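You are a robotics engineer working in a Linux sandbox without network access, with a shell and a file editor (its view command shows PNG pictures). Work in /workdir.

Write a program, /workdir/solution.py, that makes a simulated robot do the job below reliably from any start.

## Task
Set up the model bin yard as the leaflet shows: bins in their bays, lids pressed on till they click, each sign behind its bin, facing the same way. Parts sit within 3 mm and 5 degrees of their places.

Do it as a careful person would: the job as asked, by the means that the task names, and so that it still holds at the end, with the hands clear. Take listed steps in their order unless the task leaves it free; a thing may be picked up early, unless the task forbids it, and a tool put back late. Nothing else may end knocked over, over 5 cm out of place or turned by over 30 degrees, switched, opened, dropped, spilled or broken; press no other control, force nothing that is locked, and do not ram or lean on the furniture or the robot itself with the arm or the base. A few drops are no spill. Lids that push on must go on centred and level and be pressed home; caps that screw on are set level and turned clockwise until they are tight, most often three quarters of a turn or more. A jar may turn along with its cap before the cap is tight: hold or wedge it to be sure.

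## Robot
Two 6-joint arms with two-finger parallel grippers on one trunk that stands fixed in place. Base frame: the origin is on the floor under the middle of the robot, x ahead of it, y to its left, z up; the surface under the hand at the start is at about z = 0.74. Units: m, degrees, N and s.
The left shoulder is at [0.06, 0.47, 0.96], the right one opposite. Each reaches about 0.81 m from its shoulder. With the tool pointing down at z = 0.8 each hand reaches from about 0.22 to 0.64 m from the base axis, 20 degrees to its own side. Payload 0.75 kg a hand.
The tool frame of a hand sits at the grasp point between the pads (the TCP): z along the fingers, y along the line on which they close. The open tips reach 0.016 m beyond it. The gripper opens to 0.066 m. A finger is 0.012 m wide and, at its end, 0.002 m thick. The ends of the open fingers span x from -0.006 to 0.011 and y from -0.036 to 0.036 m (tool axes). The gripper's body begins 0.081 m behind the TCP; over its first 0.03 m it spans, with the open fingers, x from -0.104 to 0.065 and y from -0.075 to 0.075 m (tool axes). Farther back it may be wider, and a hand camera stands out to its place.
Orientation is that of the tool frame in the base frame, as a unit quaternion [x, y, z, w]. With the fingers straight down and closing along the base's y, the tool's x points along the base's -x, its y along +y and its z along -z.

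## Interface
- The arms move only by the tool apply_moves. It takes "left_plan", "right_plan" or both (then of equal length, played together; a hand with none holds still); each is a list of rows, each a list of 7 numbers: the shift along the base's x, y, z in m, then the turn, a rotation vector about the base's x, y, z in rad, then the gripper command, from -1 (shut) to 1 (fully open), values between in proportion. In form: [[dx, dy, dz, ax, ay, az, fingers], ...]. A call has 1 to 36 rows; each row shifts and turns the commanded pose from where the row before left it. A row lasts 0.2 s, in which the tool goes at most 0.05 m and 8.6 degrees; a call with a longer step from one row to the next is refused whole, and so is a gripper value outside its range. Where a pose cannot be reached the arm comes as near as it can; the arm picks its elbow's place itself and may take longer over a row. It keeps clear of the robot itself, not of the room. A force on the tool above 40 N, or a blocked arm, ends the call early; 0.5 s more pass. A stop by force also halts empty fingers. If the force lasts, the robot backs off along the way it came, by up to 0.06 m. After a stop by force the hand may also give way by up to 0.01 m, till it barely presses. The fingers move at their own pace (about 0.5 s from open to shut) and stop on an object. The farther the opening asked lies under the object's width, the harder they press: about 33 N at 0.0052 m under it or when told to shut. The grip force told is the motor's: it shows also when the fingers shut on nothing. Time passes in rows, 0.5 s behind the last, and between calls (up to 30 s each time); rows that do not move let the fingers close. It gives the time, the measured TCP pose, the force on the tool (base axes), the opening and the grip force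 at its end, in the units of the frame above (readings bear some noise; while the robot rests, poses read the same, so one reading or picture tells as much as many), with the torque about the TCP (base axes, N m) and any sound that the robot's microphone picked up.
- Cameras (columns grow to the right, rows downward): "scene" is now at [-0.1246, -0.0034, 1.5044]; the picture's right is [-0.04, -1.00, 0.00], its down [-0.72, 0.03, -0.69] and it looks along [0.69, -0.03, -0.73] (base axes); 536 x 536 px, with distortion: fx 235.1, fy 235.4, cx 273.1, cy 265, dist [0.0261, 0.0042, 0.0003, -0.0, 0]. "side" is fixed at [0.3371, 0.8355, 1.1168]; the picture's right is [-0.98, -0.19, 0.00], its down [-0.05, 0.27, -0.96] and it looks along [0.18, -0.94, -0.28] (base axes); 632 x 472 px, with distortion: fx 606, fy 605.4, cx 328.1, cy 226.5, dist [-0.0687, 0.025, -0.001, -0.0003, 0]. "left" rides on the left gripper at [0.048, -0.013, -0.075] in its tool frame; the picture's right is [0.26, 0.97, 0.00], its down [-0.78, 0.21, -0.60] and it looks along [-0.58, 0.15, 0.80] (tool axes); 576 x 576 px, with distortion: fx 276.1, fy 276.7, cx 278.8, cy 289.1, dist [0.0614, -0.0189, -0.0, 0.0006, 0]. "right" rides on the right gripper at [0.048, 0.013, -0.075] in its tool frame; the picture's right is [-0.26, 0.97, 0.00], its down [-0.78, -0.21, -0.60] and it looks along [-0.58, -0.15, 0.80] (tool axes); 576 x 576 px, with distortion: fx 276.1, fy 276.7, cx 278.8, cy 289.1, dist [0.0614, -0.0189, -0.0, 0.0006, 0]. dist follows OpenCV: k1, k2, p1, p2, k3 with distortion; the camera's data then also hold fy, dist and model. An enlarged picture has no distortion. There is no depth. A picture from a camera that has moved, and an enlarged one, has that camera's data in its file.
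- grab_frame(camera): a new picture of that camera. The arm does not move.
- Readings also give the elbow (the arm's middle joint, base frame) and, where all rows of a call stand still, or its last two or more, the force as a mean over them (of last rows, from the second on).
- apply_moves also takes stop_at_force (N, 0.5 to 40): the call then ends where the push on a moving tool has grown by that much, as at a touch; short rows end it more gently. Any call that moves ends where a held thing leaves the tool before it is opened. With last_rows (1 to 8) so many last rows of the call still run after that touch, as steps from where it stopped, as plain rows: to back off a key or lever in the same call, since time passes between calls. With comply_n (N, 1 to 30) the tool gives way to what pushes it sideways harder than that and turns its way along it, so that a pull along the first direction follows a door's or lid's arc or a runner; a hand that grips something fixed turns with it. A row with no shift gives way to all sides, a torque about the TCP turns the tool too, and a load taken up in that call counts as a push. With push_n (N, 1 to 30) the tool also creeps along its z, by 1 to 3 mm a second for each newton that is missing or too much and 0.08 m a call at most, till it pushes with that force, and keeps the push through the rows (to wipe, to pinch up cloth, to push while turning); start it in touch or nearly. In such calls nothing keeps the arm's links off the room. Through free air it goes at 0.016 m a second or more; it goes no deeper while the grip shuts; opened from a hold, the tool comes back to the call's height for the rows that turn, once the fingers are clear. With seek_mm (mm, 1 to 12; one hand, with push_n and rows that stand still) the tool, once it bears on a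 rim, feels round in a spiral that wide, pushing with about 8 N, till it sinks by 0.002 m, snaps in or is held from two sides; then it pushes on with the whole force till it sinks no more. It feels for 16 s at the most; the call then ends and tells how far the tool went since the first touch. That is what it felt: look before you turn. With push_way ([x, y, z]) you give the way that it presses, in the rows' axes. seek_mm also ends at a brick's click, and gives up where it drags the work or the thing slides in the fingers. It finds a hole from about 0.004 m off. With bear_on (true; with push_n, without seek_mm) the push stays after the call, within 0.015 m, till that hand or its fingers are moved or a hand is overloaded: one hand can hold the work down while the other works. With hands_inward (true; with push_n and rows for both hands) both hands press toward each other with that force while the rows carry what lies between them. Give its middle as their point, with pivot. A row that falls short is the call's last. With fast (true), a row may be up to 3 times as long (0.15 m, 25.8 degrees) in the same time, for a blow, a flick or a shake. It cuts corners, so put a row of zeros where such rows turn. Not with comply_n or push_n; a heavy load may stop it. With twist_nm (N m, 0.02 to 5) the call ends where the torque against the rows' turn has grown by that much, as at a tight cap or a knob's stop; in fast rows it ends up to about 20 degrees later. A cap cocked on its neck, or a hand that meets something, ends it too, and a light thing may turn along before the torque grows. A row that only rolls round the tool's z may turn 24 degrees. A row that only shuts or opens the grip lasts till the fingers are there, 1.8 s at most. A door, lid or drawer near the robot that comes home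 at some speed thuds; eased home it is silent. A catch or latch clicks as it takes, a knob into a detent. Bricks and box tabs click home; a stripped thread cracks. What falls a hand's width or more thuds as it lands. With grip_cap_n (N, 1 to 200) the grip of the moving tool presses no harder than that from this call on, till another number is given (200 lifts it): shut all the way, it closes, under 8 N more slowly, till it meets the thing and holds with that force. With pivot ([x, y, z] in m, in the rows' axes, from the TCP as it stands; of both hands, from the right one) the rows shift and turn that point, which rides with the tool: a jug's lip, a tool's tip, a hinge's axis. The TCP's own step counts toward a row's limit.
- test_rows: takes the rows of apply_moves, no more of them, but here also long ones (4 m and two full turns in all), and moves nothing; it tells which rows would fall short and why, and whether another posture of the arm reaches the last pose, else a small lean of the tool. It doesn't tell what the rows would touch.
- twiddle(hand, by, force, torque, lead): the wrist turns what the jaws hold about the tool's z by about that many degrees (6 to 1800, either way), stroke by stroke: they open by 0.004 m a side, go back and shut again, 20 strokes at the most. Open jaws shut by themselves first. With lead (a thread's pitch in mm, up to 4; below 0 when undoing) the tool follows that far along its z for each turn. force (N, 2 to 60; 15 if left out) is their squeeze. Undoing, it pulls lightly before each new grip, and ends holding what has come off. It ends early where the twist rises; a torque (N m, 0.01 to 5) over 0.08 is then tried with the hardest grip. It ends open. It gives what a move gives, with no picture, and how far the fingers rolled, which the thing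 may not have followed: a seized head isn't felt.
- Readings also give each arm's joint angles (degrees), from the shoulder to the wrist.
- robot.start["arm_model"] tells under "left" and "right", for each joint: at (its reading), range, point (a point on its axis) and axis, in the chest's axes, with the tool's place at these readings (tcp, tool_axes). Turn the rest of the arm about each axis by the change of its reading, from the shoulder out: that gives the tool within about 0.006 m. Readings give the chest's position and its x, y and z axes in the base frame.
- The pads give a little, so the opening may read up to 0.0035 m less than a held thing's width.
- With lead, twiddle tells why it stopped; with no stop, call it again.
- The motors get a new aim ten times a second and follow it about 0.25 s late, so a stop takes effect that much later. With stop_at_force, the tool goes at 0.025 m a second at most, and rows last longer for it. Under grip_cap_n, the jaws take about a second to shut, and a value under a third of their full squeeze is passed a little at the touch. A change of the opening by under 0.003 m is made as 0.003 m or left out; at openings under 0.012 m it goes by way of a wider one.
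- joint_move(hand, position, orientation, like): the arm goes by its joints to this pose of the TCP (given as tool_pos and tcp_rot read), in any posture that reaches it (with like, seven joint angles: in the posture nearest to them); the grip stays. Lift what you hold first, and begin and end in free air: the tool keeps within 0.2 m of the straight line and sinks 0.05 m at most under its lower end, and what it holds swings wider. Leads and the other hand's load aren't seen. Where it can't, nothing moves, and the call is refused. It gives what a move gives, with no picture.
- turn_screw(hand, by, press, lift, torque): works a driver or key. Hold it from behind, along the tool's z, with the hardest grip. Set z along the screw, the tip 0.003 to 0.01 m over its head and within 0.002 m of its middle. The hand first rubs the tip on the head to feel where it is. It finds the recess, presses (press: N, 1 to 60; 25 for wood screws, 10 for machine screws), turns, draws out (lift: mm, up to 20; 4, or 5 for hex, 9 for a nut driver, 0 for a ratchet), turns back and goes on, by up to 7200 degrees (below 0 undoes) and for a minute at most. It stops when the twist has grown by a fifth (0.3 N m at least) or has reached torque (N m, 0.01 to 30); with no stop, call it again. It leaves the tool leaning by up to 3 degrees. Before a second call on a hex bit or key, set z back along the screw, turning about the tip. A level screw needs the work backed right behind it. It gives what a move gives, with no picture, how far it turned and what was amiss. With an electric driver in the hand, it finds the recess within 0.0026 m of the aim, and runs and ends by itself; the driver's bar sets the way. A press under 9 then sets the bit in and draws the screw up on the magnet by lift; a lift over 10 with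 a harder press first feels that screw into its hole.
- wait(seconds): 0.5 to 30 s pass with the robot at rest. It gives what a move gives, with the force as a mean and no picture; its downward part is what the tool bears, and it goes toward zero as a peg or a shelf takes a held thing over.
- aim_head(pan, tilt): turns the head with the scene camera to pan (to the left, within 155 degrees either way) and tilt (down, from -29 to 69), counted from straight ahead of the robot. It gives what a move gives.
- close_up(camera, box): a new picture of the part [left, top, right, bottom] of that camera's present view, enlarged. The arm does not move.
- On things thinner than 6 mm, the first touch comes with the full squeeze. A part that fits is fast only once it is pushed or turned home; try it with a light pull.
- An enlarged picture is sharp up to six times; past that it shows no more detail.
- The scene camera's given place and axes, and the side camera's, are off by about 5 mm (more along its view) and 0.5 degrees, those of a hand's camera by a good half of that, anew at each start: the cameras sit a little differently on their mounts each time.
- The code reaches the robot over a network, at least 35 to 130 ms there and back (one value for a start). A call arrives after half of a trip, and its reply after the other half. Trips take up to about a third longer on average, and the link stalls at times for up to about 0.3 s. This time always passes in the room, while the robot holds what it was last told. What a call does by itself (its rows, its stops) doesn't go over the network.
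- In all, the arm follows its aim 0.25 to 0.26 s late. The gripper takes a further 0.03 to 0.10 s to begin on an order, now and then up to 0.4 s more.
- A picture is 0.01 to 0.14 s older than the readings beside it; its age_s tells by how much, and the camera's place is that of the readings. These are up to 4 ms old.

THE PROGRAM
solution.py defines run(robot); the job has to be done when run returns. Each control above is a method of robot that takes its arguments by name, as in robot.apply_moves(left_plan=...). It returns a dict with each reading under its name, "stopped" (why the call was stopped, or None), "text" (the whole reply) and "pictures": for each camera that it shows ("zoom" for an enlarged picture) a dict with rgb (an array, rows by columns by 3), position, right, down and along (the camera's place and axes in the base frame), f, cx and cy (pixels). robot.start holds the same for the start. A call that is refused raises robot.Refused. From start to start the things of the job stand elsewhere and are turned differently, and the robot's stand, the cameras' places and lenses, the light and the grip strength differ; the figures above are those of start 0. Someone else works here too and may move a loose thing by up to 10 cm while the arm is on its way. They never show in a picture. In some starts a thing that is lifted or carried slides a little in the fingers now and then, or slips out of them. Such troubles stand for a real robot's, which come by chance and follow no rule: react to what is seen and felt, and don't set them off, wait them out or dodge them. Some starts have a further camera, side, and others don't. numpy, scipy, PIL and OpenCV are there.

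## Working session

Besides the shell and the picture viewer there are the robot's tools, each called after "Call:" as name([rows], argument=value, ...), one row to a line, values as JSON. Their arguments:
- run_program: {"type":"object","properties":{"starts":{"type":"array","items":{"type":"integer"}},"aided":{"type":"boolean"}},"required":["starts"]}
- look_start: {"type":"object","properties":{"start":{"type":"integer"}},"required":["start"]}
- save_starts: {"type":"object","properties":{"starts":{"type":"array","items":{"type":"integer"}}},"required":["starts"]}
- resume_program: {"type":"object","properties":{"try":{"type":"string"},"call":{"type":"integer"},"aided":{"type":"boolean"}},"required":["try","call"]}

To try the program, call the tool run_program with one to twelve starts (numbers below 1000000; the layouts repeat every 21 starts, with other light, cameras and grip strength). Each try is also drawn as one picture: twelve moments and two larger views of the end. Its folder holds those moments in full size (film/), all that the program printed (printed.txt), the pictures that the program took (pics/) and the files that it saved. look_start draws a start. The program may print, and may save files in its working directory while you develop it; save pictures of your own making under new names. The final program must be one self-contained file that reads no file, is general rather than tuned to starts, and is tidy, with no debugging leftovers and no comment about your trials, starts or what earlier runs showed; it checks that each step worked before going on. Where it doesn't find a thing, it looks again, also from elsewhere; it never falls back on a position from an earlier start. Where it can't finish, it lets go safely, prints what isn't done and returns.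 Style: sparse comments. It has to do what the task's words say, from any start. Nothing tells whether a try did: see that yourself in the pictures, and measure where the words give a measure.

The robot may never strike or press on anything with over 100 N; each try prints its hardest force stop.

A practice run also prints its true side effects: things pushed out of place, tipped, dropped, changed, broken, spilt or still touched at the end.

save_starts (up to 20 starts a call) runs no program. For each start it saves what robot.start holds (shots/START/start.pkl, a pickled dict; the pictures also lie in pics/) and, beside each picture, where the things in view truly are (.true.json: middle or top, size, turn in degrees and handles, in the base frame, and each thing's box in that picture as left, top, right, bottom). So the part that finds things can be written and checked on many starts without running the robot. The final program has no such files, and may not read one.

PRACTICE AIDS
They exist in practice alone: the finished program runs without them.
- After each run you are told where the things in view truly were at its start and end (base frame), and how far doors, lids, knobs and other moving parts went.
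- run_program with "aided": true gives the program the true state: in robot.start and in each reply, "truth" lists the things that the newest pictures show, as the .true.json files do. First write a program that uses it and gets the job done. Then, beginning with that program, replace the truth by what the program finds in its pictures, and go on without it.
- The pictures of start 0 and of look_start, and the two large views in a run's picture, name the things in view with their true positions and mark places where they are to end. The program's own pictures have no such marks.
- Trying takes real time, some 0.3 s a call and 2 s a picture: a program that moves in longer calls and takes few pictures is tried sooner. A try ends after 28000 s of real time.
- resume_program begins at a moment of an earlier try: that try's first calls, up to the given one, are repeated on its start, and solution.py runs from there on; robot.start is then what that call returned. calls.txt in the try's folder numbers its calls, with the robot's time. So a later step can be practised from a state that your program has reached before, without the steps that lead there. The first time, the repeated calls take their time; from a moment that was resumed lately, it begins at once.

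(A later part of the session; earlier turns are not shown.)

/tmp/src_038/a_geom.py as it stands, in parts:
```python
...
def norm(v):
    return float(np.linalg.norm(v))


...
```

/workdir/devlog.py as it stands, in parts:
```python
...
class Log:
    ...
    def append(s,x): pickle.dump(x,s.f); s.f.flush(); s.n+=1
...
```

Call:
run_program(starts=[310,311,312,313,314,315,316,317,318,319,320])

```text
start 310: the program ran to its end; ended at 738 s after 499 calls; force stops 0; side effects: none; picture: runs/039_start310/film.png
truly, at the start (base frame, m): bin yard base middle [0.528, 0.047, 0.76], turned -168.0 degrees; blue model bin middle [0.635, 0.415, 0.786], turned 111.0 degrees; apple core sign middle [0.69, -0.202, 0.815], turned -90.0 degrees; yellow model bin middle [0.534, 0.444, 0.786], turned 167.0 degrees; cracked cup sign middle [0.63, -0.302, 0.815], turned -90.0 degrees; red model bin middle [0.595, 0.308, 0.786], turned -18.0 degrees; light bulb sign middle [0.63, -0.202, 0.815], turned -90.0 degrees; green model bin middle [0.476, 0.341, 0.786], turned -67.0 degrees; bottle sign middle [0.69, -0.302, 0.815], turned -90.0 degrees; blue bin lid middle [0.487, -0.302, 0.76], turned -90.0 degrees; yellow bin lid middle [0.572, -0.321, 0.76], turned 68.0 degrees; red bin lid middle [0.472, -0.193, 0.76], turned 50.0 degrees; green bin lid middle [0.574, -0.202, 0.76], turned -90.0 degrees; lid and sign board middle [0.585, -0.252, 0.755], turned -90.0 degrees; model bin board middle [0.564, 0.376, 0.744], turned -113.0 degrees
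truly, at the end (base frame, m): bin yard base middle [0.319, -0.142, 0.76], turned -88.0 degrees; blue model bin middle [0.302, -0.018, 0.787], turned -88.0 degrees; apple core sign middle [0.374, -0.017, 0.825], turned -88.0 degrees; yellow model bin middle [0.303, -0.101, 0.787], turned -88.0 degrees; cracked cup sign middle [0.375, -0.099, 0.825], turned -89.0 degrees; red model bin middle [0.305, -0.184, 0.787], turned -88.0 degrees; light bulb sign middle [0.378, -0.181, 0.825], turned -88.0 degrees; green model bin middle [0.307, -0.265, 0.787], turned -88.0 degrees; bottle sign middle [0.38, -0.263, 0.825], turned -88.0 degrees; blue bin lid middle [0.298, -0.018, 0.833], turned -89.0 degrees; yellow bin lid middle [0.299, -0.101, 0.833], turned 91.0 degrees; red bin lid middle [0.301, -0.184, 0.833], turned 91.0 degrees; green bin lid middle [0.303, -0.266, 0.833], turned -88.0 degrees; model bin board middle [0.564, 0.376, 0.744], turned -113.0 degrees; orange t-shirt middle [0.675, -0.516, 0.768], its own corners (two of the hem, then the upper outer ends) [[0.738, -0.534, 0.742], [0.71, -0.447, 0.742], [0.679, -0.42, 0.741], [0.719, -0.598, 0.741]], the middle of its top edge [0.575, -0.495, 0.742], 20% lying open; green two-by-four brick middle [0.451, 0.8, 0.752], turned 91.0 degrees
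the base slipped out
The bin yard is set up.

start 311: the program ran to its end; ended at 654 s after 453 calls; force stops 0; side effects: none; picture: runs/039_start311/film.png
truly, at the start (base frame, m): bin yard base middle [0.521, -0.055, 0.76], turned -8.0 degrees; blue model bin middle [0.616, 0.376, 0.786], turned 153.0 degrees; apple core sign middle [0.69, -0.302, 0.815], turned -90.0 degrees; yellow model bin middle [0.502, 0.32, 0.786], turned -158.0 degrees; cracked cup sign middle [0.63, -0.402, 0.815], turned -90.0 degrees; red model bin middle [0.643, 0.266, 0.786], turned 162.0 degrees; light bulb sign middle [0.63, -0.302, 0.815], turned -90.0 degrees; green model bin middle [0.527, 0.217, 0.786], turned -88.0 degrees; bottle sign middle [0.69, -0.402, 0.815], turned -90.0 degrees; blue bin lid middle [0.487, -0.402, 0.76], turned -90.0 degrees; yellow bin lid middle [0.574, -0.402, 0.76], turned -90.0 degrees; red bin lid middle [0.487, -0.302, 0.76], turned -90.0 degrees; green bin lid middle [0.574, -0.302, 0.76], turned -90.0 degrees; model bin board middle [0.566, 0.282, 0.744], turned -78.0 degrees
truly, at the end (base frame, m): bin yard base middle [0.333, -0.139, 0.76], turned -91.0 degrees; blue model bin middle [0.322, -0.016, 0.787], turned -91.0 degrees; apple core sign middle [0.394, -0.018, 0.825], turned -91.0 degrees; yellow model bin middle [0.319, -0.099, 0.787], turned -91.0 degrees; cracked cup sign middle [0.392, -0.1, 0.825], turned -91.0 degrees; red model bin middle [0.318, -0.18, 0.787], turned -91.0 degrees; light bulb sign middle [0.39, -0.182, 0.825], turned -91.0 degrees; green model bin middle [0.316, -0.262, 0.787], turned -92.0 degrees; bottle sign middle [0.388, -0.264, 0.825], turned -92.0 degrees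; blue bin lid middle [0.318, -0.016, 0.833], turned -91.0 degrees; yellow bin lid middle [0.315, -0.099, 0.833], turned -91.0 degrees; red bin lid middle [0.314, -0.18, 0.833], turned -91.0 degrees; green bin lid middle [0.312, -0.262, 0.833], turned -91.0 degrees; green two-by-four brick middle [0.451, 0.7, 0.752], turned 91.0 degrees; blue two-by-two brick middle [0.511, 0.683, 0.752], turned -92.0 degrees; lid and sign board middle [0.585, -0.352, 0.755], turned -90.0 degrees
The bin yard is set up.

start 312: the program ran to its end; ended at 703 s after 478 calls; force stops 0; side effects: none; picture: runs/039_start312/film.png
truly, at the start (base frame, m): bin yard base middle [0.559, 0.053, 0.76], turned -81.0 degrees; blue model bin middle [0.624, 0.449, 0.786], turned -71.0 degrees; apple core sign middle [0.69, -0.202, 0.815], turned -90.0 degrees; yellow model bin middle [0.529, 0.425, 0.786], turned 40.0 degrees; cracked cup sign middle [0.63, -0.302, 0.815], turned -90.0 degrees; red model bin middle [0.627, 0.349, 0.786], turned -160.0 degrees; light bulb sign middle [0.63, -0.202, 0.815], turned -90.0 degrees; green model bin middle [0.538, 0.318, 0.786], turned -89.0 degrees; bottle sign middle [0.69, -0.302, 0.815], turned -90.0 degrees; blue bin lid middle [0.486, -0.302, 0.76], turned -90.0 degrees; yellow bin lid middle [0.573, -0.302, 0.76], turned -90.0 degrees; red bin lid middle [0.49, -0.219, 0.76], turned 171.0 degrees; green bin lid middle [0.573, -0.202, 0.76], turned -90.0 degrees; lid and sign board middle [0.585, -0.252, 0.755], turned -90.0 degrees
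truly, at the end (base frame, m): bin yard base middle [0.336, -0.132, 0.76], turned -90.0 degrees; blue model bin middle [0.321, -0.009, 0.787], turned -90.0 degrees; apple core sign middle [0.394, -0.009, 0.825], turned -90.0 degrees; yellow model bin middle [0.321, -0.091, 0.787], turned -89.0 degrees; cracked cup sign middle [0.394, -0.091, 0.825], turned -90.0 degrees; red model bin middle [0.322, -0.173, 0.787], turned -90.0 degrees; light bulb sign middle [0.393, -0.173, 0.825], turned -90.0 degrees; green model bin middle [0.322, -0.254, 0.787], turned -90.0 degrees; bottle sign middle [0.394, -0.255, 0.825], turned -90.0 degrees; blue bin lid middle [0.317, -0.009, 0.833], turned -91.0 degrees; yellow bin lid middle [0.317, -0.091, 0.833], turned -88.0 degrees; red bin lid middle [0.318, -0.173, 0.833], turned 90.0 degrees; green bin lid middle [0.318, -0.254, 0.833], turned -90.0 degrees; model bin board middle [0.577, 0.383, 0.744], turned -79.0 degrees; green two-by-four brick middle [0.451, 0.8, 0.752], turned 91.0 degrees
the red bin is not where it was
the red bin slipped out
The bin yard is set up.

start 313: the program ran to its end; ended at 607 s after 420 calls; force stops 0; side effects: none; picture: runs/039_start313/film.png
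truly, at the start (base frame, m): bin yard base middle [0.574, -0.051, 0.76], turned -90.0 degrees; blue model bin middle [0.647, 0.321, 0.786], turned -87.0 degrees; apple core sign middle [0.69, -0.302, 0.815], turned -90.0 degrees; yellow model bin middle [0.534, 0.326, 0.786], turned -175.0 degrees; cracked cup sign middle [0.63, -0.402, 0.815], turned -90.0 degrees; red model bin middle [0.634, 0.216, 0.786], turned 0.0 degrees; light bulb sign middle [0.63, -0.302, 0.815], turned -90.0 degrees; green model bin middle [0.529, 0.22, 0.786], turned -105.0 degrees; bottle sign middle [0.69, -0.402, 0.815], turned -90.0 degrees; blue bin lid middle [0.487, -0.402, 0.76], turned -90.0 degrees; yellow bin lid middle [0.574, -0.402, 0.76], turned -90.0 degrees; red bin lid middle [0.487, -0.302, 0.76], turned -90.0 degrees; green bin lid middle [0.574, -0.302, 0.76], turned -90.0 degrees; lid and sign board middle [0.585, -0.352, 0.755], turned -90.0 degrees
truly, at the end (base frame, m): bin yard base middle [0.333, -0.139, 0.76], turned -91.0 degrees; blue model bin middle [0.321, -0.015, 0.787], turned -91.0 degrees; apple core sign middle [0.393, -0.017, 0.825], turned -91.0 degrees; yellow model bin middle [0.319, -0.098, 0.787], turned -91.0 degrees; cracked cup sign middle [0.392, -0.099, 0.825], turned -91.0 degrees; red model bin middle [0.32, -0.179, 0.787], turned -91.0 degrees; light bulb sign middle [0.391, -0.18, 0.825], turned -91.0 degrees; green model bin middle [0.317, -0.262, 0.787], turned -91.0 degrees; bottle sign middle [0.39, -0.263, 0.825], turned -91.0 degrees; blue bin lid middle [0.317, -0.015, 0.833], turned -90.0 degrees; yellow bin lid middle [0.315, -0.098, 0.833], turned -90.0 degrees; red bin lid middle [0.316, -0.179, 0.833], turned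 -90.0 degrees; green bin lid middle [0.313, -0.262, 0.833], turned -90.0 degrees; green two-by-four brick middle [0.451, 0.7, 0.752], turned 91.0 degrees; blue two-by-two brick middle [0.511, 0.683, 0.752], turned -92.0 degrees; lid and sign board middle [0.584, -0.352, 0.755], turned -90.0 degrees
the base is not where it was
The bin yard is set up.

start 314: the program ran to its end; ended at 671 s after 458 calls; force stops 0; side effects: none; picture: runs/039_start314/film.png
truly, at the start (base frame, m): bin yard base middle [0.593, -0.043, 0.76], turned -95.0 degrees; blue model bin middle [0.627, 0.306, 0.786], turned 110.0 degrees; apple core sign middle [0.69, -0.302, 0.815], turned -90.0 degrees; yellow model bin middle [0.511, 0.318, 0.786], turned -165.0 degrees; cracked cup sign middle [0.63, -0.402, 0.815], turned -90.0 degrees; red model bin middle [0.629, 0.226, 0.786], turned 10.0 degrees; light bulb sign middle [0.63, -0.302, 0.815], turned -90.0 degrees; green model bin middle [0.524, 0.212, 0.786], turned -95.0 degrees; bottle sign middle [0.69, -0.402, 0.815], turned -90.0 degrees; blue bin lid middle [0.487, -0.402, 0.76], turned -90.0 degrees; yellow bin lid middle [0.574, -0.402, 0.76], turned -90.0 degrees; red bin lid middle [0.472, -0.316, 0.76], turned 2.0 degrees; green bin lid middle [0.574, -0.302, 0.76], turned -90.0 degrees; model bin board middle [0.57, 0.272, 0.744], turned -85.0 degrees
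truly, at the end (base frame, m): bin yard base middle [0.334, -0.145, 0.76], turned -91.0 degrees; blue model bin middle [0.322, -0.022, 0.787], turned -91.0 degrees; apple core sign middle [0.393, -0.023, 0.825], turned -91.0 degrees; yellow model bin middle [0.319, -0.105, 0.787], turned -91.0 degrees; cracked cup sign middle [0.392, -0.105, 0.825], turned -91.0 degrees; red model bin middle [0.32, -0.186, 0.787], turned -91.0 degrees; light bulb sign middle [0.391, -0.187, 0.825], turned -91.0 degrees; green model bin middle [0.318, -0.269, 0.787], turned -91.0 degrees; bottle sign middle [0.39, -0.269, 0.825], turned -91.0 degrees; blue bin lid middle [0.318, -0.022, 0.833], turned -91.0 degrees; yellow bin lid middle [0.315, -0.105, 0.833], turned -91.0 degrees; red bin lid middle [0.316, -0.186, 0.833], turned 89.0 degrees; green bin lid middle [0.314, -0.269, 0.833], turned -91.0 degrees; green two-by-four brick middle [0.451, 0.7, 0.752], turned 91.0 degrees; blue two-by-two brick middle [0.511, 0.683, 0.752], turned -92.0 degrees; black two-by-four building plate middle [0.582, 0.669, 0.745], turned -89.0 degrees
The bin yard is set up.

start 315: the program ran to its end; ended at 710 s after 509 calls; force stops 0; side effects: none; picture: runs/039_start315/film.png
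truly, at the start (base frame, m): bin yard base middle [0.506, -0.038, 0.76], turned 4.0 degrees; blue model bin middle [0.633, 0.317, 0.786], turned -90.0 degrees; apple core sign middle [0.682, -0.295, 0.815], turned -93.0 degrees; yellow model bin middle [0.52, 0.329, 0.786], turned -178.0 degrees; cracked cup sign middle [0.616, -0.391, 0.815], turned -93.0 degrees; red model bin middle [0.633, 0.233, 0.786], turned -163.0 degrees; light bulb sign middle [0.622, -0.292, 0.815], turned -93.0 degrees; green model bin middle [0.49, 0.226, 0.786], turned -162.0 degrees; bottle sign middle [0.676, -0.395, 0.815], turned -93.0 degrees; blue bin lid middle [0.457, -0.38, 0.76], turned -97.0 degrees; yellow bin lid middle [0.541, -0.371, 0.76], turned 2.0 degrees; red bin lid middle [0.479, -0.283, 0.76], turned -93.0 degrees; green bin lid middle [0.565, -0.288, 0.76], turned -93.0 degrees; lid and sign board middle [0.574, -0.339, 0.755], turned -93.0 degrees; model bin board middle [0.566, 0.27, 0.744], turned -98.0 degrees; orange t-shirt middle [0.675, -0.616, 0.768], its own corners (two of the hem, then the upper outer ends) [[0.738, -0.634, 0.742], [0.709, -0.547, 0.742], [0.679, -0.52, 0.741], [0.719, -0.698, 0.741]], the middle of its top edge [0.575, -0.595, 0.742], 20% lying open
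truly, at the end (base frame, m): bin yard base middle [0.325, -0.141, 0.76], turned -91.0 degrees; blue model bin middle [0.312, -0.017, 0.787], turned -91.0 degrees; apple core sign middle [0.385, -0.019, 0.825], turned -91.0 degrees; yellow model bin middle [0.313, -0.099, 0.787], turned -91.0 degrees; cracked cup sign middle [0.384, -0.1, 0.825], turned -90.0 degrees; red model bin middle [0.312, -0.181, 0.787], turned -91.0 degrees; light bulb sign middle [0.383, -0.182, 0.825], turned -91.0 degrees; green model bin middle [0.311, -0.264, 0.787], turned -90.0 degrees; bottle sign middle [0.382, -0.264, 0.825], turned -91.0 degrees; blue bin lid middle [0.308, -0.017, 0.833], turned -91.0 degrees; yellow bin lid middle [0.309, -0.099, 0.833], turned -90.0 degrees; red bin lid middle [0.308, -0.181, 0.833], turned -90.0 degrees; green bin lid middle [0.307, -0.264, 0.833], turned -91.0 degrees; green two-by-four brick middle [0.451, 0.7, 0.752], turned 91.0 degrees; blue two-by-two brick middle [0.511, 0.683, 0.752], turned -92.0 degrees; lid and sign board middle [0.573, -0.339, 0.755], turned -93.0 degrees
The bin yard is set up.

start 316: the program ran to its end; ended at 649 s after 459 calls; force stops 0; side effects: none; picture: runs/039_start316/film.png
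truly, at the start (base frame, m): bin yard base middle [0.558, -0.085, 0.76], turned -86.0 degrees; blue model bin middle [0.633, 0.297, 0.786], turned 83.0 degrees; apple core sign middle [0.69, -0.352, 0.815], turned -90.0 degrees; yellow model bin middle [0.542, 0.297, 0.786], turned -176.0 degrees; cracked cup sign middle [0.63, -0.452, 0.815], turned -90.0 degrees; red model bin middle [0.64, 0.185, 0.786], turned -1.0 degrees; light bulb sign middle [0.63, -0.352, 0.815], turned -90.0 degrees; green model bin middle [0.525, 0.204, 0.786], turned 111.0 degrees; bottle sign middle [0.69, -0.452, 0.815], turned -90.0 degrees; blue bin lid middle [0.469, -0.452, 0.76], turned -120.0 degrees; yellow bin lid middle [0.574, -0.452, 0.76], turned -90.0 degrees; red bin lid middle [0.487, -0.352, 0.76], turned -90.0 degrees; green bin lid middle [0.56, -0.371, 0.76], turned -17.0 degrees; lid and sign board middle [0.585, -0.402, 0.755], turned -90.0 degrees; model bin board middle [0.591, 0.241, 0.744], turned -96.0 degrees; orange t-shirt middle [0.675, -0.666, 0.768], its own corners (two of the hem, then the upper outer ends) [[0.738, -0.684, 0.742], [0.71, -0.597, 0.742], [0.679, -0.57, 0.741], [0.719, -0.748, 0.741]], the middle of its top edge [0.575, -0.645, 0.742], 20% lying open
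truly, at the end (base frame, m): bin yard base middle [0.341, -0.142, 0.76], turned -92.0 degrees; blue model bin middle [0.331, -0.019, 0.787], turned -92.0 degrees; apple core sign middle [0.403, -0.021, 0.825], turned -92.0 degrees; yellow model bin middle [0.327, -0.101, 0.787], turned -92.0 degrees; cracked cup sign middle [0.4, -0.103, 0.825], turned -92.0 degrees; red model bin middle [0.326, -0.182, 0.787], turned -92.0 degrees; light bulb sign middle [0.397, -0.185, 0.825], turned -92.0 degrees; green model bin middle [0.322, -0.264, 0.787], turned -92.0 degrees; bottle sign middle [0.395, -0.266, 0.825], turned -92.0 degrees; blue bin lid middle [0.327, -0.019, 0.833], turned -93.0 degrees; yellow bin lid middle [0.323, -0.101, 0.833], turned -91.0 degrees; red bin lid middle [0.322, -0.181, 0.833], turned -92.0 degrees; green bin lid middle [0.318, -0.263, 0.833], turned -93.0 degrees; green two-by-four brick middle [0.451, 0.65, 0.752], turned 91.0 degrees; blue two-by-two brick middle [0.511, 0.633, 0.752], turned -92.0 degrees; lid and sign board middle [0.585, -0.402, 0.755], turned -90.0 degrees
the base slipped out
The bin yard is set up.

start 317: the program ran to its end; ended at 577 s after 419 calls; force stops 0; side effects: none; picture: runs/039_start317/film.png
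truly, at the start (base frame, m): bin yard base middle [0.499, 0.06, 0.76], turned -32.0 degrees; blue model bin middle [0.613, 0.43, 0.786], turned -69.0 degrees; apple core sign middle [0.688, -0.193, 0.815], turned -90.0 degrees; yellow model bin middle [0.51, 0.419, 0.786], turned 124.0 degrees; cracked cup sign middle [0.628, -0.293, 0.815], turned -90.0 degrees; red model bin middle [0.633, 0.325, 0.786], turned 18.0 degrees; light bulb sign middle [0.628, -0.193, 0.815], turned -90.0 degrees; green model bin middle [0.531, 0.296, 0.786], turned -87.0 degrees; bottle sign middle [0.688, -0.293, 0.815], turned -90.0 degrees; blue bin lid middle [0.484, -0.292, 0.76], turned -90.0 degrees; yellow bin lid middle [0.571, -0.292, 0.76], turned -90.0 degrees; red bin lid middle [0.485, -0.192, 0.76], turned -90.0 degrees; green bin lid middle [0.572, -0.192, 0.76], turned -90.0 degrees
truly, at the end (base frame, m): bin yard base middle [0.333, -0.142, 0.76], turned -91.0 degrees; blue model bin middle [0.321, -0.019, 0.787], turned -91.0 degrees; apple core sign middle [0.393, -0.02, 0.825], turned -92.0 degrees; yellow model bin middle [0.319, -0.101, 0.787], turned -91.0 degrees; cracked cup sign middle [0.392, -0.102, 0.825], turned -91.0 degrees; red model bin middle [0.318, -0.182, 0.787], turned -91.0 degrees; light bulb sign middle [0.391, -0.184, 0.825], turned -91.0 degrees; green model bin middle [0.317, -0.264, 0.787], turned -91.0 degrees; bottle sign middle [0.39, -0.265, 0.825], turned -91.0 degrees; blue bin lid middle [0.317, -0.019, 0.833], turned -91.0 degrees; yellow bin lid middle [0.315, -0.101, 0.833], turned -91.0 degrees; red bin lid middle [0.314, -0.182, 0.833], turned -90.0 degrees; green bin lid middle [0.313, -0.264, 0.833], turned -91.0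 degrees; model bin board middle [0.568, 0.362, 0.744], turned -77.0 degrees
The bin yard is set up.

start 318: the program ran to its end; ended at 666 s after 483 calls; force stops 0; side effects: none; picture: runs/039_start318/film.png
truly, at the start (base frame, m): bin yard base middle [0.602, -0.091, 0.76], turned -93.0 degrees; blue model bin middle [0.642, 0.304, 0.786], turned -81.0 degrees; apple core sign middle [0.69, -0.349, 0.815], turned -90.0 degrees; yellow model bin middle [0.529, 0.298, 0.786], turned -169.0 degrees; cracked cup sign middle [0.629, -0.449, 0.815], turned -90.0 degrees; red model bin middle [0.622, 0.186, 0.786], turned 112.0 degrees; light bulb sign middle [0.63, -0.349, 0.815], turned -90.0 degrees; green model bin middle [0.533, 0.192, 0.786], turned -99.0 degrees; bottle sign middle [0.689, -0.449, 0.815], turned -90.0 degrees; blue bin lid middle [0.471, -0.439, 0.76], turned -134.0 degrees; yellow bin lid middle [0.573, -0.449, 0.76], turned -90.0 degrees; red bin lid middle [0.486, -0.349, 0.76], turned -90.0 degrees; green bin lid middle [0.573, -0.349, 0.76], turned -90.0 degrees; model bin board middle [0.584, 0.248, 0.744], turned -89.0 degrees
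truly, at the end (base frame, m): bin yard base middle [0.341, -0.142, 0.76], turned -94.0 degrees; blue model bin middle [0.335, -0.019, 0.787], turned -94.0 degrees; apple core sign middle [0.407, -0.024, 0.825], turned -94.0 degrees; yellow model bin middle [0.329, -0.101, 0.787], turned -95.0 degrees; cracked cup sign middle [0.402, -0.106, 0.825], turned -94.0 degrees; red model bin middle [0.324, -0.183, 0.787], turned -94.0 degrees; light bulb sign middle [0.396, -0.187, 0.825], turned -94.0 degrees; green model bin middle [0.317, -0.265, 0.787], turned -94.0 degrees; bottle sign middle [0.39, -0.269, 0.825], turned -94.0 degrees; blue bin lid middle [0.331, -0.019, 0.833], turned -96.0 degrees; yellow bin lid middle [0.325, -0.1, 0.833], turned -95.0 degrees; red bin lid middle [0.32, -0.183, 0.833], turned -94.0 degrees; green bin lid middle [0.313, -0.264, 0.833], turned -94.0 degrees; green two-by-four brick middle [0.451, 0.65, 0.752], turned 91.0 degrees; blue two-by-two brick middle [0.511, 0.633, 0.752], turned -92.0 degrees; black two-by-four building plate middle [0.583, 0.619, 0.745], turned -89.0 degrees
The bin yard is set up.

start 319: the program ran to its end; ended at 704 s after 498 calls; force stops 1, the hardest at 40 N; side effects: none; picture: runs/039_start319/film.png
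truly, at the start (base frame, m): bin yard base middle [0.558, -0.04, 0.76], turned 57.0 degrees; blue model bin middle [0.638, 0.36, 0.786], turned -75.0 degrees; apple core sign middle [0.69, -0.302, 0.815], turned -90.0 degrees; yellow model bin middle [0.526, 0.342, 0.786], turned -163.0 degrees; cracked cup sign middle [0.63, -0.402, 0.815], turned -90.0 degrees; red model bin middle [0.647, 0.254, 0.786], turned 12.0 degrees; light bulb sign middle [0.63, -0.302, 0.815], turned -90.0 degrees; green model bin middle [0.542, 0.236, 0.786], turned -93.0 degrees; bottle sign middle [0.69, -0.402, 0.815], turned -90.0 degrees; blue bin lid middle [0.486, -0.402, 0.76], turned -90.0 degrees; yellow bin lid middle [0.573, -0.402, 0.76], turned -90.0 degrees; red bin lid middle [0.486, -0.302, 0.76], turned -90.0 degrees; green bin lid middle [0.573, -0.302, 0.76], turned -90.0 degrees; lid and sign board middle [0.585, -0.352, 0.755], turned -90.0 degrees; model bin board middle [0.586, 0.298, 0.744], turned -83.0 degrees
truly, at the end (base frame, m): bin yard base middle [0.329, -0.137, 0.76], turned -89.0 degrees; blue model bin middle [0.313, -0.014, 0.787], turned -89.0 degrees; apple core sign middle [0.384, -0.013, 0.825], turned -89.0 degrees; yellow model bin middle [0.314, -0.096, 0.787], turned -89.0 degrees; cracked cup sign middle [0.386, -0.095, 0.825], turned -89.0 degrees; red model bin middle [0.316, -0.179, 0.787], turned -89.0 degrees; light bulb sign middle [0.388, -0.177, 0.825], turned -89.0 degrees; green model bin middle [0.317, -0.261, 0.787], turned -88.0 degrees; bottle sign middle [0.389, -0.259, 0.825], turned -89.0 degrees; blue bin lid middle [0.309, -0.014, 0.833], turned -89.0 degrees; yellow bin lid middle [0.31, -0.096, 0.833], turned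 -88.0 degrees; red bin lid middle [0.312, -0.179, 0.833], turned -90.0 degrees; green bin lid middle [0.313, -0.261, 0.833], turned -88.0 degrees; green two-by-four brick middle [0.451, 0.7, 0.752], turned 91.0 degrees; blue two-by-two brick middle [0.511, 0.683, 0.752], turned -92.0 degrees; lid and sign board middle [0.586, -0.351, 0.755], turned -90.0 degrees
the fingers missed the yellow lid
The bin yard is set up.

start 320: the program ran to its end; ended at 569 s after 406 calls; force stops 0; side effects: none; picture: runs/039_start320/film.png
truly, at the start (base frame, m): bin yard base middle [0.499, -0.047, 0.76], turned -49.0 degrees; blue model bin middle [0.642, 0.35, 0.786], turned -123.0 degrees; apple core sign middle [0.69, -0.302, 0.815], turned -90.0 degrees; yellow model bin middle [0.557, 0.324, 0.786], turned 173.0 degrees; cracked cup sign middle [0.63, -0.402, 0.815], turned -90.0 degrees; red model bin middle [0.636, 0.234, 0.786], turned 6.0 degrees; light bulb sign middle [0.63, -0.302, 0.815], turned -90.0 degrees; green model bin middle [0.532, 0.208, 0.786], turned 157.0 degrees; bottle sign middle [0.69, -0.402, 0.815], turned -90.0 degrees; blue bin lid middle [0.486, -0.402, 0.76], turned -90.0 degrees; yellow bin lid middle [0.582, -0.387, 0.76], turned -7.0 degrees; red bin lid middle [0.486, -0.302, 0.76], turned -90.0 degrees; green bin lid middle [0.573, -0.302, 0.76], turned -90.0 degrees; lid and sign board middle [0.585, -0.352, 0.755], turned -90.0 degrees; model bin board middle [0.581, 0.284, 0.744], turned -89.0 degrees
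truly, at the end (base frame, m): bin yard base middle [0.329, -0.14, 0.76], turned -92.0 degrees; blue model bin middle [0.318, -0.017, 0.787], turned -92.0 degrees; apple core sign middle [0.39, -0.019, 0.825], turned -92.0 degrees; yellow model bin middle [0.316, -0.099, 0.787], turned -92.0 degrees; cracked cup sign middle [0.387, -0.101, 0.825], turned -92.0 degrees; red model bin middle [0.314, -0.18, 0.787], turned -92.0 degrees; light bulb sign middle [0.385, -0.183, 0.825], turned -92.0 degrees; green model bin middle [0.312, -0.263, 0.787], turned -92.0 degrees; bottle sign middle [0.383, -0.265, 0.825], turned -91.0 degrees; blue bin lid middle [0.314, -0.017, 0.833], turned -92.0 degrees; yellow bin lid middle [0.312, -0.099, 0.833], turned -91.0 degrees; red bin lid middle [0.31, -0.18, 0.833], turned -92.0 degrees; green bin lid middle [0.308, -0.263, 0.833], turned -92.0 degrees; green two-by-four brick middle [0.451, 0.7, 0.752], turned 91.0 degrees; blue two-by-two brick middle [0.511, 0.683, 0.752], turned -92.0 degrees; lid and sign board middle [0.583, -0.353, 0.755], turned -90.0 degrees
The bin yard is set up.
```

```bash
cd /workdir; cat > /tmp/meas.py <<'EOF'
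import numpy as np
# base x y yaw | bins | signs | lids  (x y yaw each, blue yellow red green), from the end truth
D={
300:"326 -144 -92|316 -20 -92 313 -103 -92 310 -184 -93 308 -267 -92|388 -23 -92 385 -105 -92 382 -187 -92 380 -269 -92|312 -20 -92 309 -103 -91 306 -184 -91 304 -267 -93",
301:"326 -138 -90|313 -15 -90 313 -96 -90 313 -178 -90 311 -261 -91|385 -16 -90 384 -98 -91 384 -180 -90 383 -262 -90|309 -15 -90 309 -96 -90 309 -178 -90 307 -261 -90",
302:"333 -138 -90|320 -15 -90 318 -98 -90 319 -179 -90 318 -261 -91|392 -16 -91 391 -98 -91 391 -180 -90 390 -262 -90|316 -15 -91 314 -98 -90 315 -179 -90 314 -261 -91",
303:"336 -137 -89|320 -13 -89 320 -96 -89 323 -177 -89 323 -259 -90|393 -13 -89 393 -95 -90 394 -177 -90 395 -259 -90|316 -13 -90 316 -96 -89 319 -177 -89 319 -259 -89",
304:"330 -147 -92|319 -24 -91 317 -106 -92 315 -187 -92 313 -270 -92|392 -26 -92 390 -108 -92 386 -190 -92 384 -272 -92|315 -24 -92 313 -106 -91 311 -187 -92 309 -270 -92",
305:"336 -142 -90|323 -18 -90 322 -101 -91 322 -182 -90 321 -265 -91|395 -19 -90 394 -101 -90 393 -184 -90 393 -265 -91|319 -18 -90 318 -101 -91 318 -182 -91 317 -265 89",
306:"345 -138 -91|334 -14 -91 331 -96 -91 330 -178 -91 328 -260 -91|405 -15 -91 404 -97 -91 402 -180 -91 401 -262 -91|330 -14 -92 327 -96 -91 326 -178 -91 324 -260 -91",
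307:"328 -139 -90|315 -16 -91 313 -98 -91 314 -179 -90 313 -262 -90|386 -16 -90 386 -98 -91 386 -180 -90 385 -263 -90|311 -16 -91 309 -98 -90 310 -179 90 309 -262 -90",
308:"340 -143 -91|328 -20 -91 326 -103 -91 324 -184 -91 324 -266 -91|400 -22 -91 398 -104 -91 397 -186 -91 396 -268 -91|324 -20 -91 322 -103 -91 320 -184 -91 320 -266 -91",
309:"331 -143 -91|319 -20 -91 318 -101 -92 316 -184 -91 316 -265 -91|391 -21 -91 390 -102 -91 389 -185 -91 388 -266 -91|315 -20 -91 314 -101 -92 312 -184 -91 312 -265 -91",
310:"319 -142 -88|302 -18 -88 303 -101 -88 305 -184 -88 307 -265 -88|374 -17 -88 375 -99 -89 378 -181 -88 380 -263 -88|298 -18 -89 299 -101 91 301 -184 91 303 -266 -88",
311:"333 -139 -91|322 -16 -91 319 -99 -91 318 -180 -91 316 -262 -92|394 -18 -91 392 -100 -91 390 -182 -91 388 -264 -92|318 -16 -91 315 -99 -91 314 -180 -91 312 -262 -91",
312:"336 -132 -90|321 -9 -90 321 -91 -89 322 -173 -90 322 -254 -90|394 -9 -90 394 -91 -90 393 -173 -90 394 -255 -90|317 -9 -91 317 -91 -88 318 -173 90 318 -254 -90",
313:"333 -139 -91|321 -15 -91 319 -98 -91 320 -179 -91 317 -262 -91|393 -17 -91 392 -99 -91 391 -180 -91 390 -263 -91|317 -15 -90 315 -98 -90 316 -179 -90 313 -262 -90",
314:"334 -145 -91|322 -22 -91 319 -105 -91 320 -186 -91 318 -269 -91|393 -23 -91 392 -105 -91 391 -187 -91 390 -269 -91|318 -22 -91 315 -105 -91 316 -186 89 314 -269 -91",
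315:"325 -141 -91|312 -17 -91 313 -99 -91 312 -181 -91 311 -264 -90|385 -19 -91 384 -100 -90 383 -182 -91 382 -264 -91|308 -17 -91 309 -99 -90 308 -181 -90 307 -264 -91",
316:"341 -142 -92|331 -19 -92 327 -101 -92 326 -182 -92 322 -264 -92|403 -21 -92 400 -103 -92 397 -185 -92 395 -266 -92|327 -19 -93 323 -101 -91 322 -181 -92 318 -263 -93",
317:"333 -142 -91|321 -19 -91 319 -101 -91 318 -182 -91 317 -264 -91|393 -20 -92 392 -102 -91 391 -184 -91 390 -265 -91|317 -19 -91 315 -101 -91 314 -182 -90 313 -264 -91",
318:"341 -142 -94|335 -19 -94 329 -101 -95 324 -183 -94 317 -265 -94|407 -24 -94 402 -106 -94 396 -187 -94 390 -269 -94|331 -19 -96 325 -100 -95 320 -183 -94 313 -264 -94",
319:"329 -137 -89|313 -14 -89 314 -96 -89 316 -179 -89 317 -261 -88|384 -13 -89 386 -95 -89 388 -177 -89 389 -259 -89|309 -14 -89 310 -96 -88 312 -179 -90 313 -261 -88",
320:"329 -140 -92|318 -17 -92 316 -99 -92 314 -180 -92 312 -263 -92|390 -19 -92 387 -101 -92 385 -183 -92 383 -265 -91|314 -17 -92 312 -99 -91 310 -180 -92 308 -263 -92"}
for k,s in D.items():
    p=[np.array(x.split(),float).reshape(-1,3) for x in s.split('|')]
    b=p[0][0]; a=np.radians(b[2]); R=np.array([[np.cos(a),-np.sin(a)],[np.sin(a),np.cos(a)]])
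    w=[];t=[]
    for q,y,m in zip(p[1:],(-14.1,58,-18.1),(360,360,180)):
        loc=(q[:,:2]-b[:2])@R-np.c_[[-123,-41,41,123],[y]*4]
        w.append(np.linalg.norm(loc,axis=1).max()); t.append(np.abs((q[:,2]-b[2]+m/2)%m-m/2).max())
    print(k,np.round(w,1),t)
EOF
./py /tmp/meas.py; ls runs/039_start312/pics | wc -l; ls runs/039_start312/film runs/039_start319/film
```

```text
300 [0.7 0.5 0.8] [np.float64(1.0), np.float64(0.0), np.float64(1.0)]
301 [1.5 1.4 1.5] [np.float64(1.0), np.float64(1.0), np.float64(0.0)]
302 [1.3 1.4 1.3] [np.float64(1.0), np.float64(1.0), np.float64(1.0)]
303 [1.6 1.2 1.7] [np.float64(1.0), np.float64(1.0), np.float64(1.0)]
304 [1.5 0.6 1.6] [np.float64(1.0), np.float64(0.0), np.float64(1.0)]
305 [1.5 1.4 1.5] [np.float64(1.0), np.float64(1.0), np.float64(1.0)]
306 [1.2 1.1 1.2] [np.float64(0.0), np.float64(0.0), np.float64(1.0)]
307 [1.1 1.4 1.1] [np.float64(1.0), np.float64(1.0), np.float64(1.0)]
308 [1.4 1.2 1.4] [np.float64(0.0), np.float64(0.0), np.float64(0.0)]
309 [1.4 1.5 1.4] [np.float64(1.0), np.float64(0.0), np.float64(1.0)]
310 [2.2 1.3 2.2] [np.float64(0.0), np.float64(1.0), np.float64(1.0)]
311 [1.4 1.3 1.4] [np.float64(1.0), np.float64(1.0), np.float64(0.0)]
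312 [1. 1. 1.] [np.float64(1.0), np.float64(0.0), np.float64(2.0)]
313 [2.  1.2 1.9] [np.float64(0.0), np.float64(0.0), np.float64(1.0)]
314 [2.  1.1 2.1] [np.float64(0.0), np.float64(0.0), np.float64(0.0)]
315 [2.3 1.5 2.3] [np.float64(1.0), np.float64(1.0), np.float64(1.0)]
316 [1.4 1.  1.5] [np.float64(0.0), np.float64(0.0), np.float64(1.0)]
317 [0.8 1.5 0.7] [np.float64(0.0), np.float64(1.0), np.float64(1.0)]
318 [1.9 0.9 1.5] [np.float64(1.0), np.float64(0.0), np.float64(2.0)]
319 [0.9 0.8 0.8] [np.float64(1.0), np.float64(0.0), np.float64(1.0)]
320 [1.5 1.4 1.6] [np.float64(0.0), np.float64(1.0), np.float64(1.0)]
314
runs/039_start312/film:
00_0s.png
01_18s.png
02_64s.png
03_89s.png
04_127s.png
05_160s.png
06_231s.png
07_297s.png
08_416s.png
09_521s.png
10_678s.png
11_703s.png

runs/039_start319/film:
00_0s.png
01_37s.png
02_60s.png
03_94s.png
04_132s.png
05_166s.png
06_243s.png
07_311s.png
08_434s.png
09_592s.png
10_658s.png
11_704s.png
```

View /workdir/runs/039_start312/film.png

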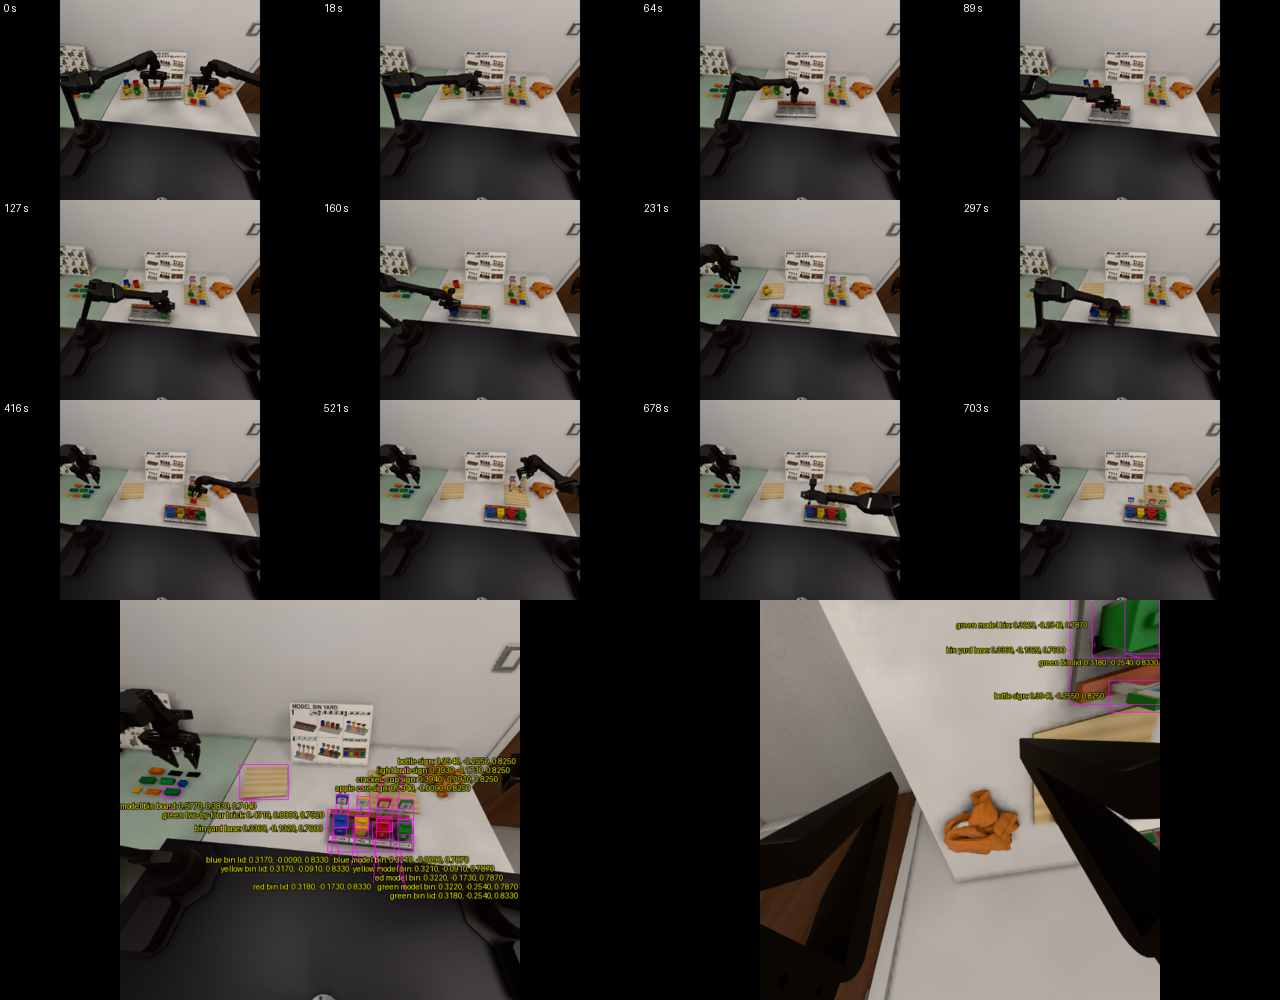

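```bash
cd /workdir; for s in 312 319 313; do echo == $s; ls runs/039_start$s/pics | grep scene | grep png | tr '\n' ' '; echo; done; echo == 308; ls runs/038_start308/pics | grep scene | grep png | tr '\n' ' '; echo; ls runs/039_start312/pics | head -20; cat mont.py | head -30
```

```text
== 312
000_scene.png 004_scene.png 147_scene.png 170_scene.png 516_scene.png 
== 319
000_scene.png 004_scene.png 410_scene.png 539_scene.png 
== 313
000_scene.png 004_scene.png 024_scene.png 456_scene.png 
== 308
000_scene.png 004_scene.png 337_scene.png 520_scene.png 
000_left.json
000_left.png
000_right.json
000_right.png
000_scene.json
000_scene.png
000_side.json
000_side.png
004_scene.json
004_scene.png
005_zoom.json
005_zoom.png
006_zoom.json
006_zoom.png
007_zoom.json
007_zoom.png
010_left.json
010_left.png
012_left.json
012_left.png
import sys
from PIL import Image, ImageDraw
def mont(files,out,cols=3,size=None,label=True):
    ims=[Image.open(f).convert('RGB') for f in files]
    if size: ims=[i.resize((size,int(size*i.height/i.width)),Image.LANCZOS) for i in ims]
    w=max(i.width for i in ims);h=max(i.height for i in ims)
    rows=(len(ims)+cols-1)//cols
    W=Image.new('RGB',(w*cols,h*rows))
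    for j,im in enumerate(ims):
        if label: ImageDraw.Draw(im).text((3,3),files[j].split('/')[-1],fill=(255,0,255))
        W.paste(im,((j%cols)*w,(j//cols)*h))
    W.save(out)
if __name__=='__main__':
    mont(sys.argv[4:],sys.argv[1],int(sys.argv[2]),int(sys.argv[3]) or None)
```

```bash
cd /workdir; cmp solution.py runs/039_start320/solution.py && cmp solution.py runs/038_start300/solution.py && echo same; grep -n "#" solution.py | grep -v -- "-----" | cut -c1-170; grep -n -i "start [0-9]\|trial\|earlier\|debug\|truth" solution.py; grep -n "print(" solution.py
```

```text
same
95:# corners of the stretch of table that is searched, and of its white middle
98:# hue range in degrees and least saturation
101:# least brightness, as a share of the table's
396:        # points on one edge err together
459:# Each part has its origin under its middle, x to the right and y to the back, as the leaflet shows it.
462:# how deep a part sinks in from the rim, and its y and z on the base then
465:# how far aside, how far up and how leaning a part that sits in its place may look
467:# a bin enters a little too far back: its wheels roll it into the bay
545:# the ways down, in its own frame, with which a thing can lie on the table; standing comes first
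608:# how far each joint's aim runs ahead before the joint follows
610:# likely size of an arm's errors: joint offsets, its stand's place and turn, its hand's place and turn
868:    # deep shade tells little about the colour
936:# points on the top of the robot's own stand
1042:        # what was partly hidden shows better once the things before it are known
1086:            # the bays repeat, so the fit may have slipped along the base
1227:    # the steep tilts serve to right what has fallen over
1230:        # a hand set askew reaches farther
1247:    # the more the hand tilts, the lower it has to hold a sign to keep the foot in view
1480:# where the base has to stand for an arm to work on it
1482:# upward force in N at which a part surely bears on something
1513:    # looking about
1555:    # gripping
1599:    # moving the base
1628:            # with part of its weight taken off the table, the base follows the hand
1649:    # placing a part
1662:        # close over its bin, a lid's edges are easily mixed up with the bin's
1721:            # a lid sinks in so little that only a press tells for sure
1773:    # the order of work
1792:            # a sign that lies on its face is first stood back to front, and turned after that
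1645:            print(trouble)
1872:            print(trouble)
1884:        print('Not done: ' + ', '.join(left) if left else 'The bin yard is set up.')
```

```bash
cd /workdir; F1=$(ls runs/039_start312/pics/*_left.png | awk -F/ '{n=substr($NF,1,3)+0; if(n>=150&&n<=172) print}' | tail -4); F2=$(ls runs/039_start319/pics/*_right.png | awk -F/ '{n=substr($NF,1,3)+0; if(n>=385&&n<=410) print}' | tail -3); ./py mont.py /tmp/m.png 3 420 $F1 runs/039_start312/pics/173_zoom.png $F2 runs/039_start319/pics/412_zoom.png; sed -n 155,172p runs/039_start312/calls.txt; sed -n 396,411p runs/039_start319/calls.txt
```

```text
155 255.9 s apply_moves
156 257.3 s apply_moves
157 258.8 s apply_moves
158 260.2 s apply_moves
159 260.4 s grab_frame
160 267.2 s apply_moves
161 267.3 s grab_frame
162 269.3 s apply_moves
163 270.7 s apply_moves
164 270.7 s grab_frame
165 272.3 s apply_moves
166 273.7 s apply_moves
167 273.8 s grab_frame
168 274.9 s apply_moves
169 276.5 s apply_moves
170 276.6 s grab_frame
171 281.7 s apply_moves
172 288.0 s apply_moves
396 578.3 s grab_frame
397 581.0 s apply_moves
398 581.1 s grab_frame
399 582.4 s apply_moves
400 583.8 s apply_moves
401 585.3 s apply_moves
402 586.8 s apply_moves
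403 586.9 s grab_frame
404 592.1 s apply_moves
405 592.2 s grab_frame
406 593.8 s apply_moves
407 595.2 s apply_moves
408 595.2 s grab_frame
409 596.8 s apply_moves
410 598.2 s apply_moves
411 599.7 s apply_moves
```

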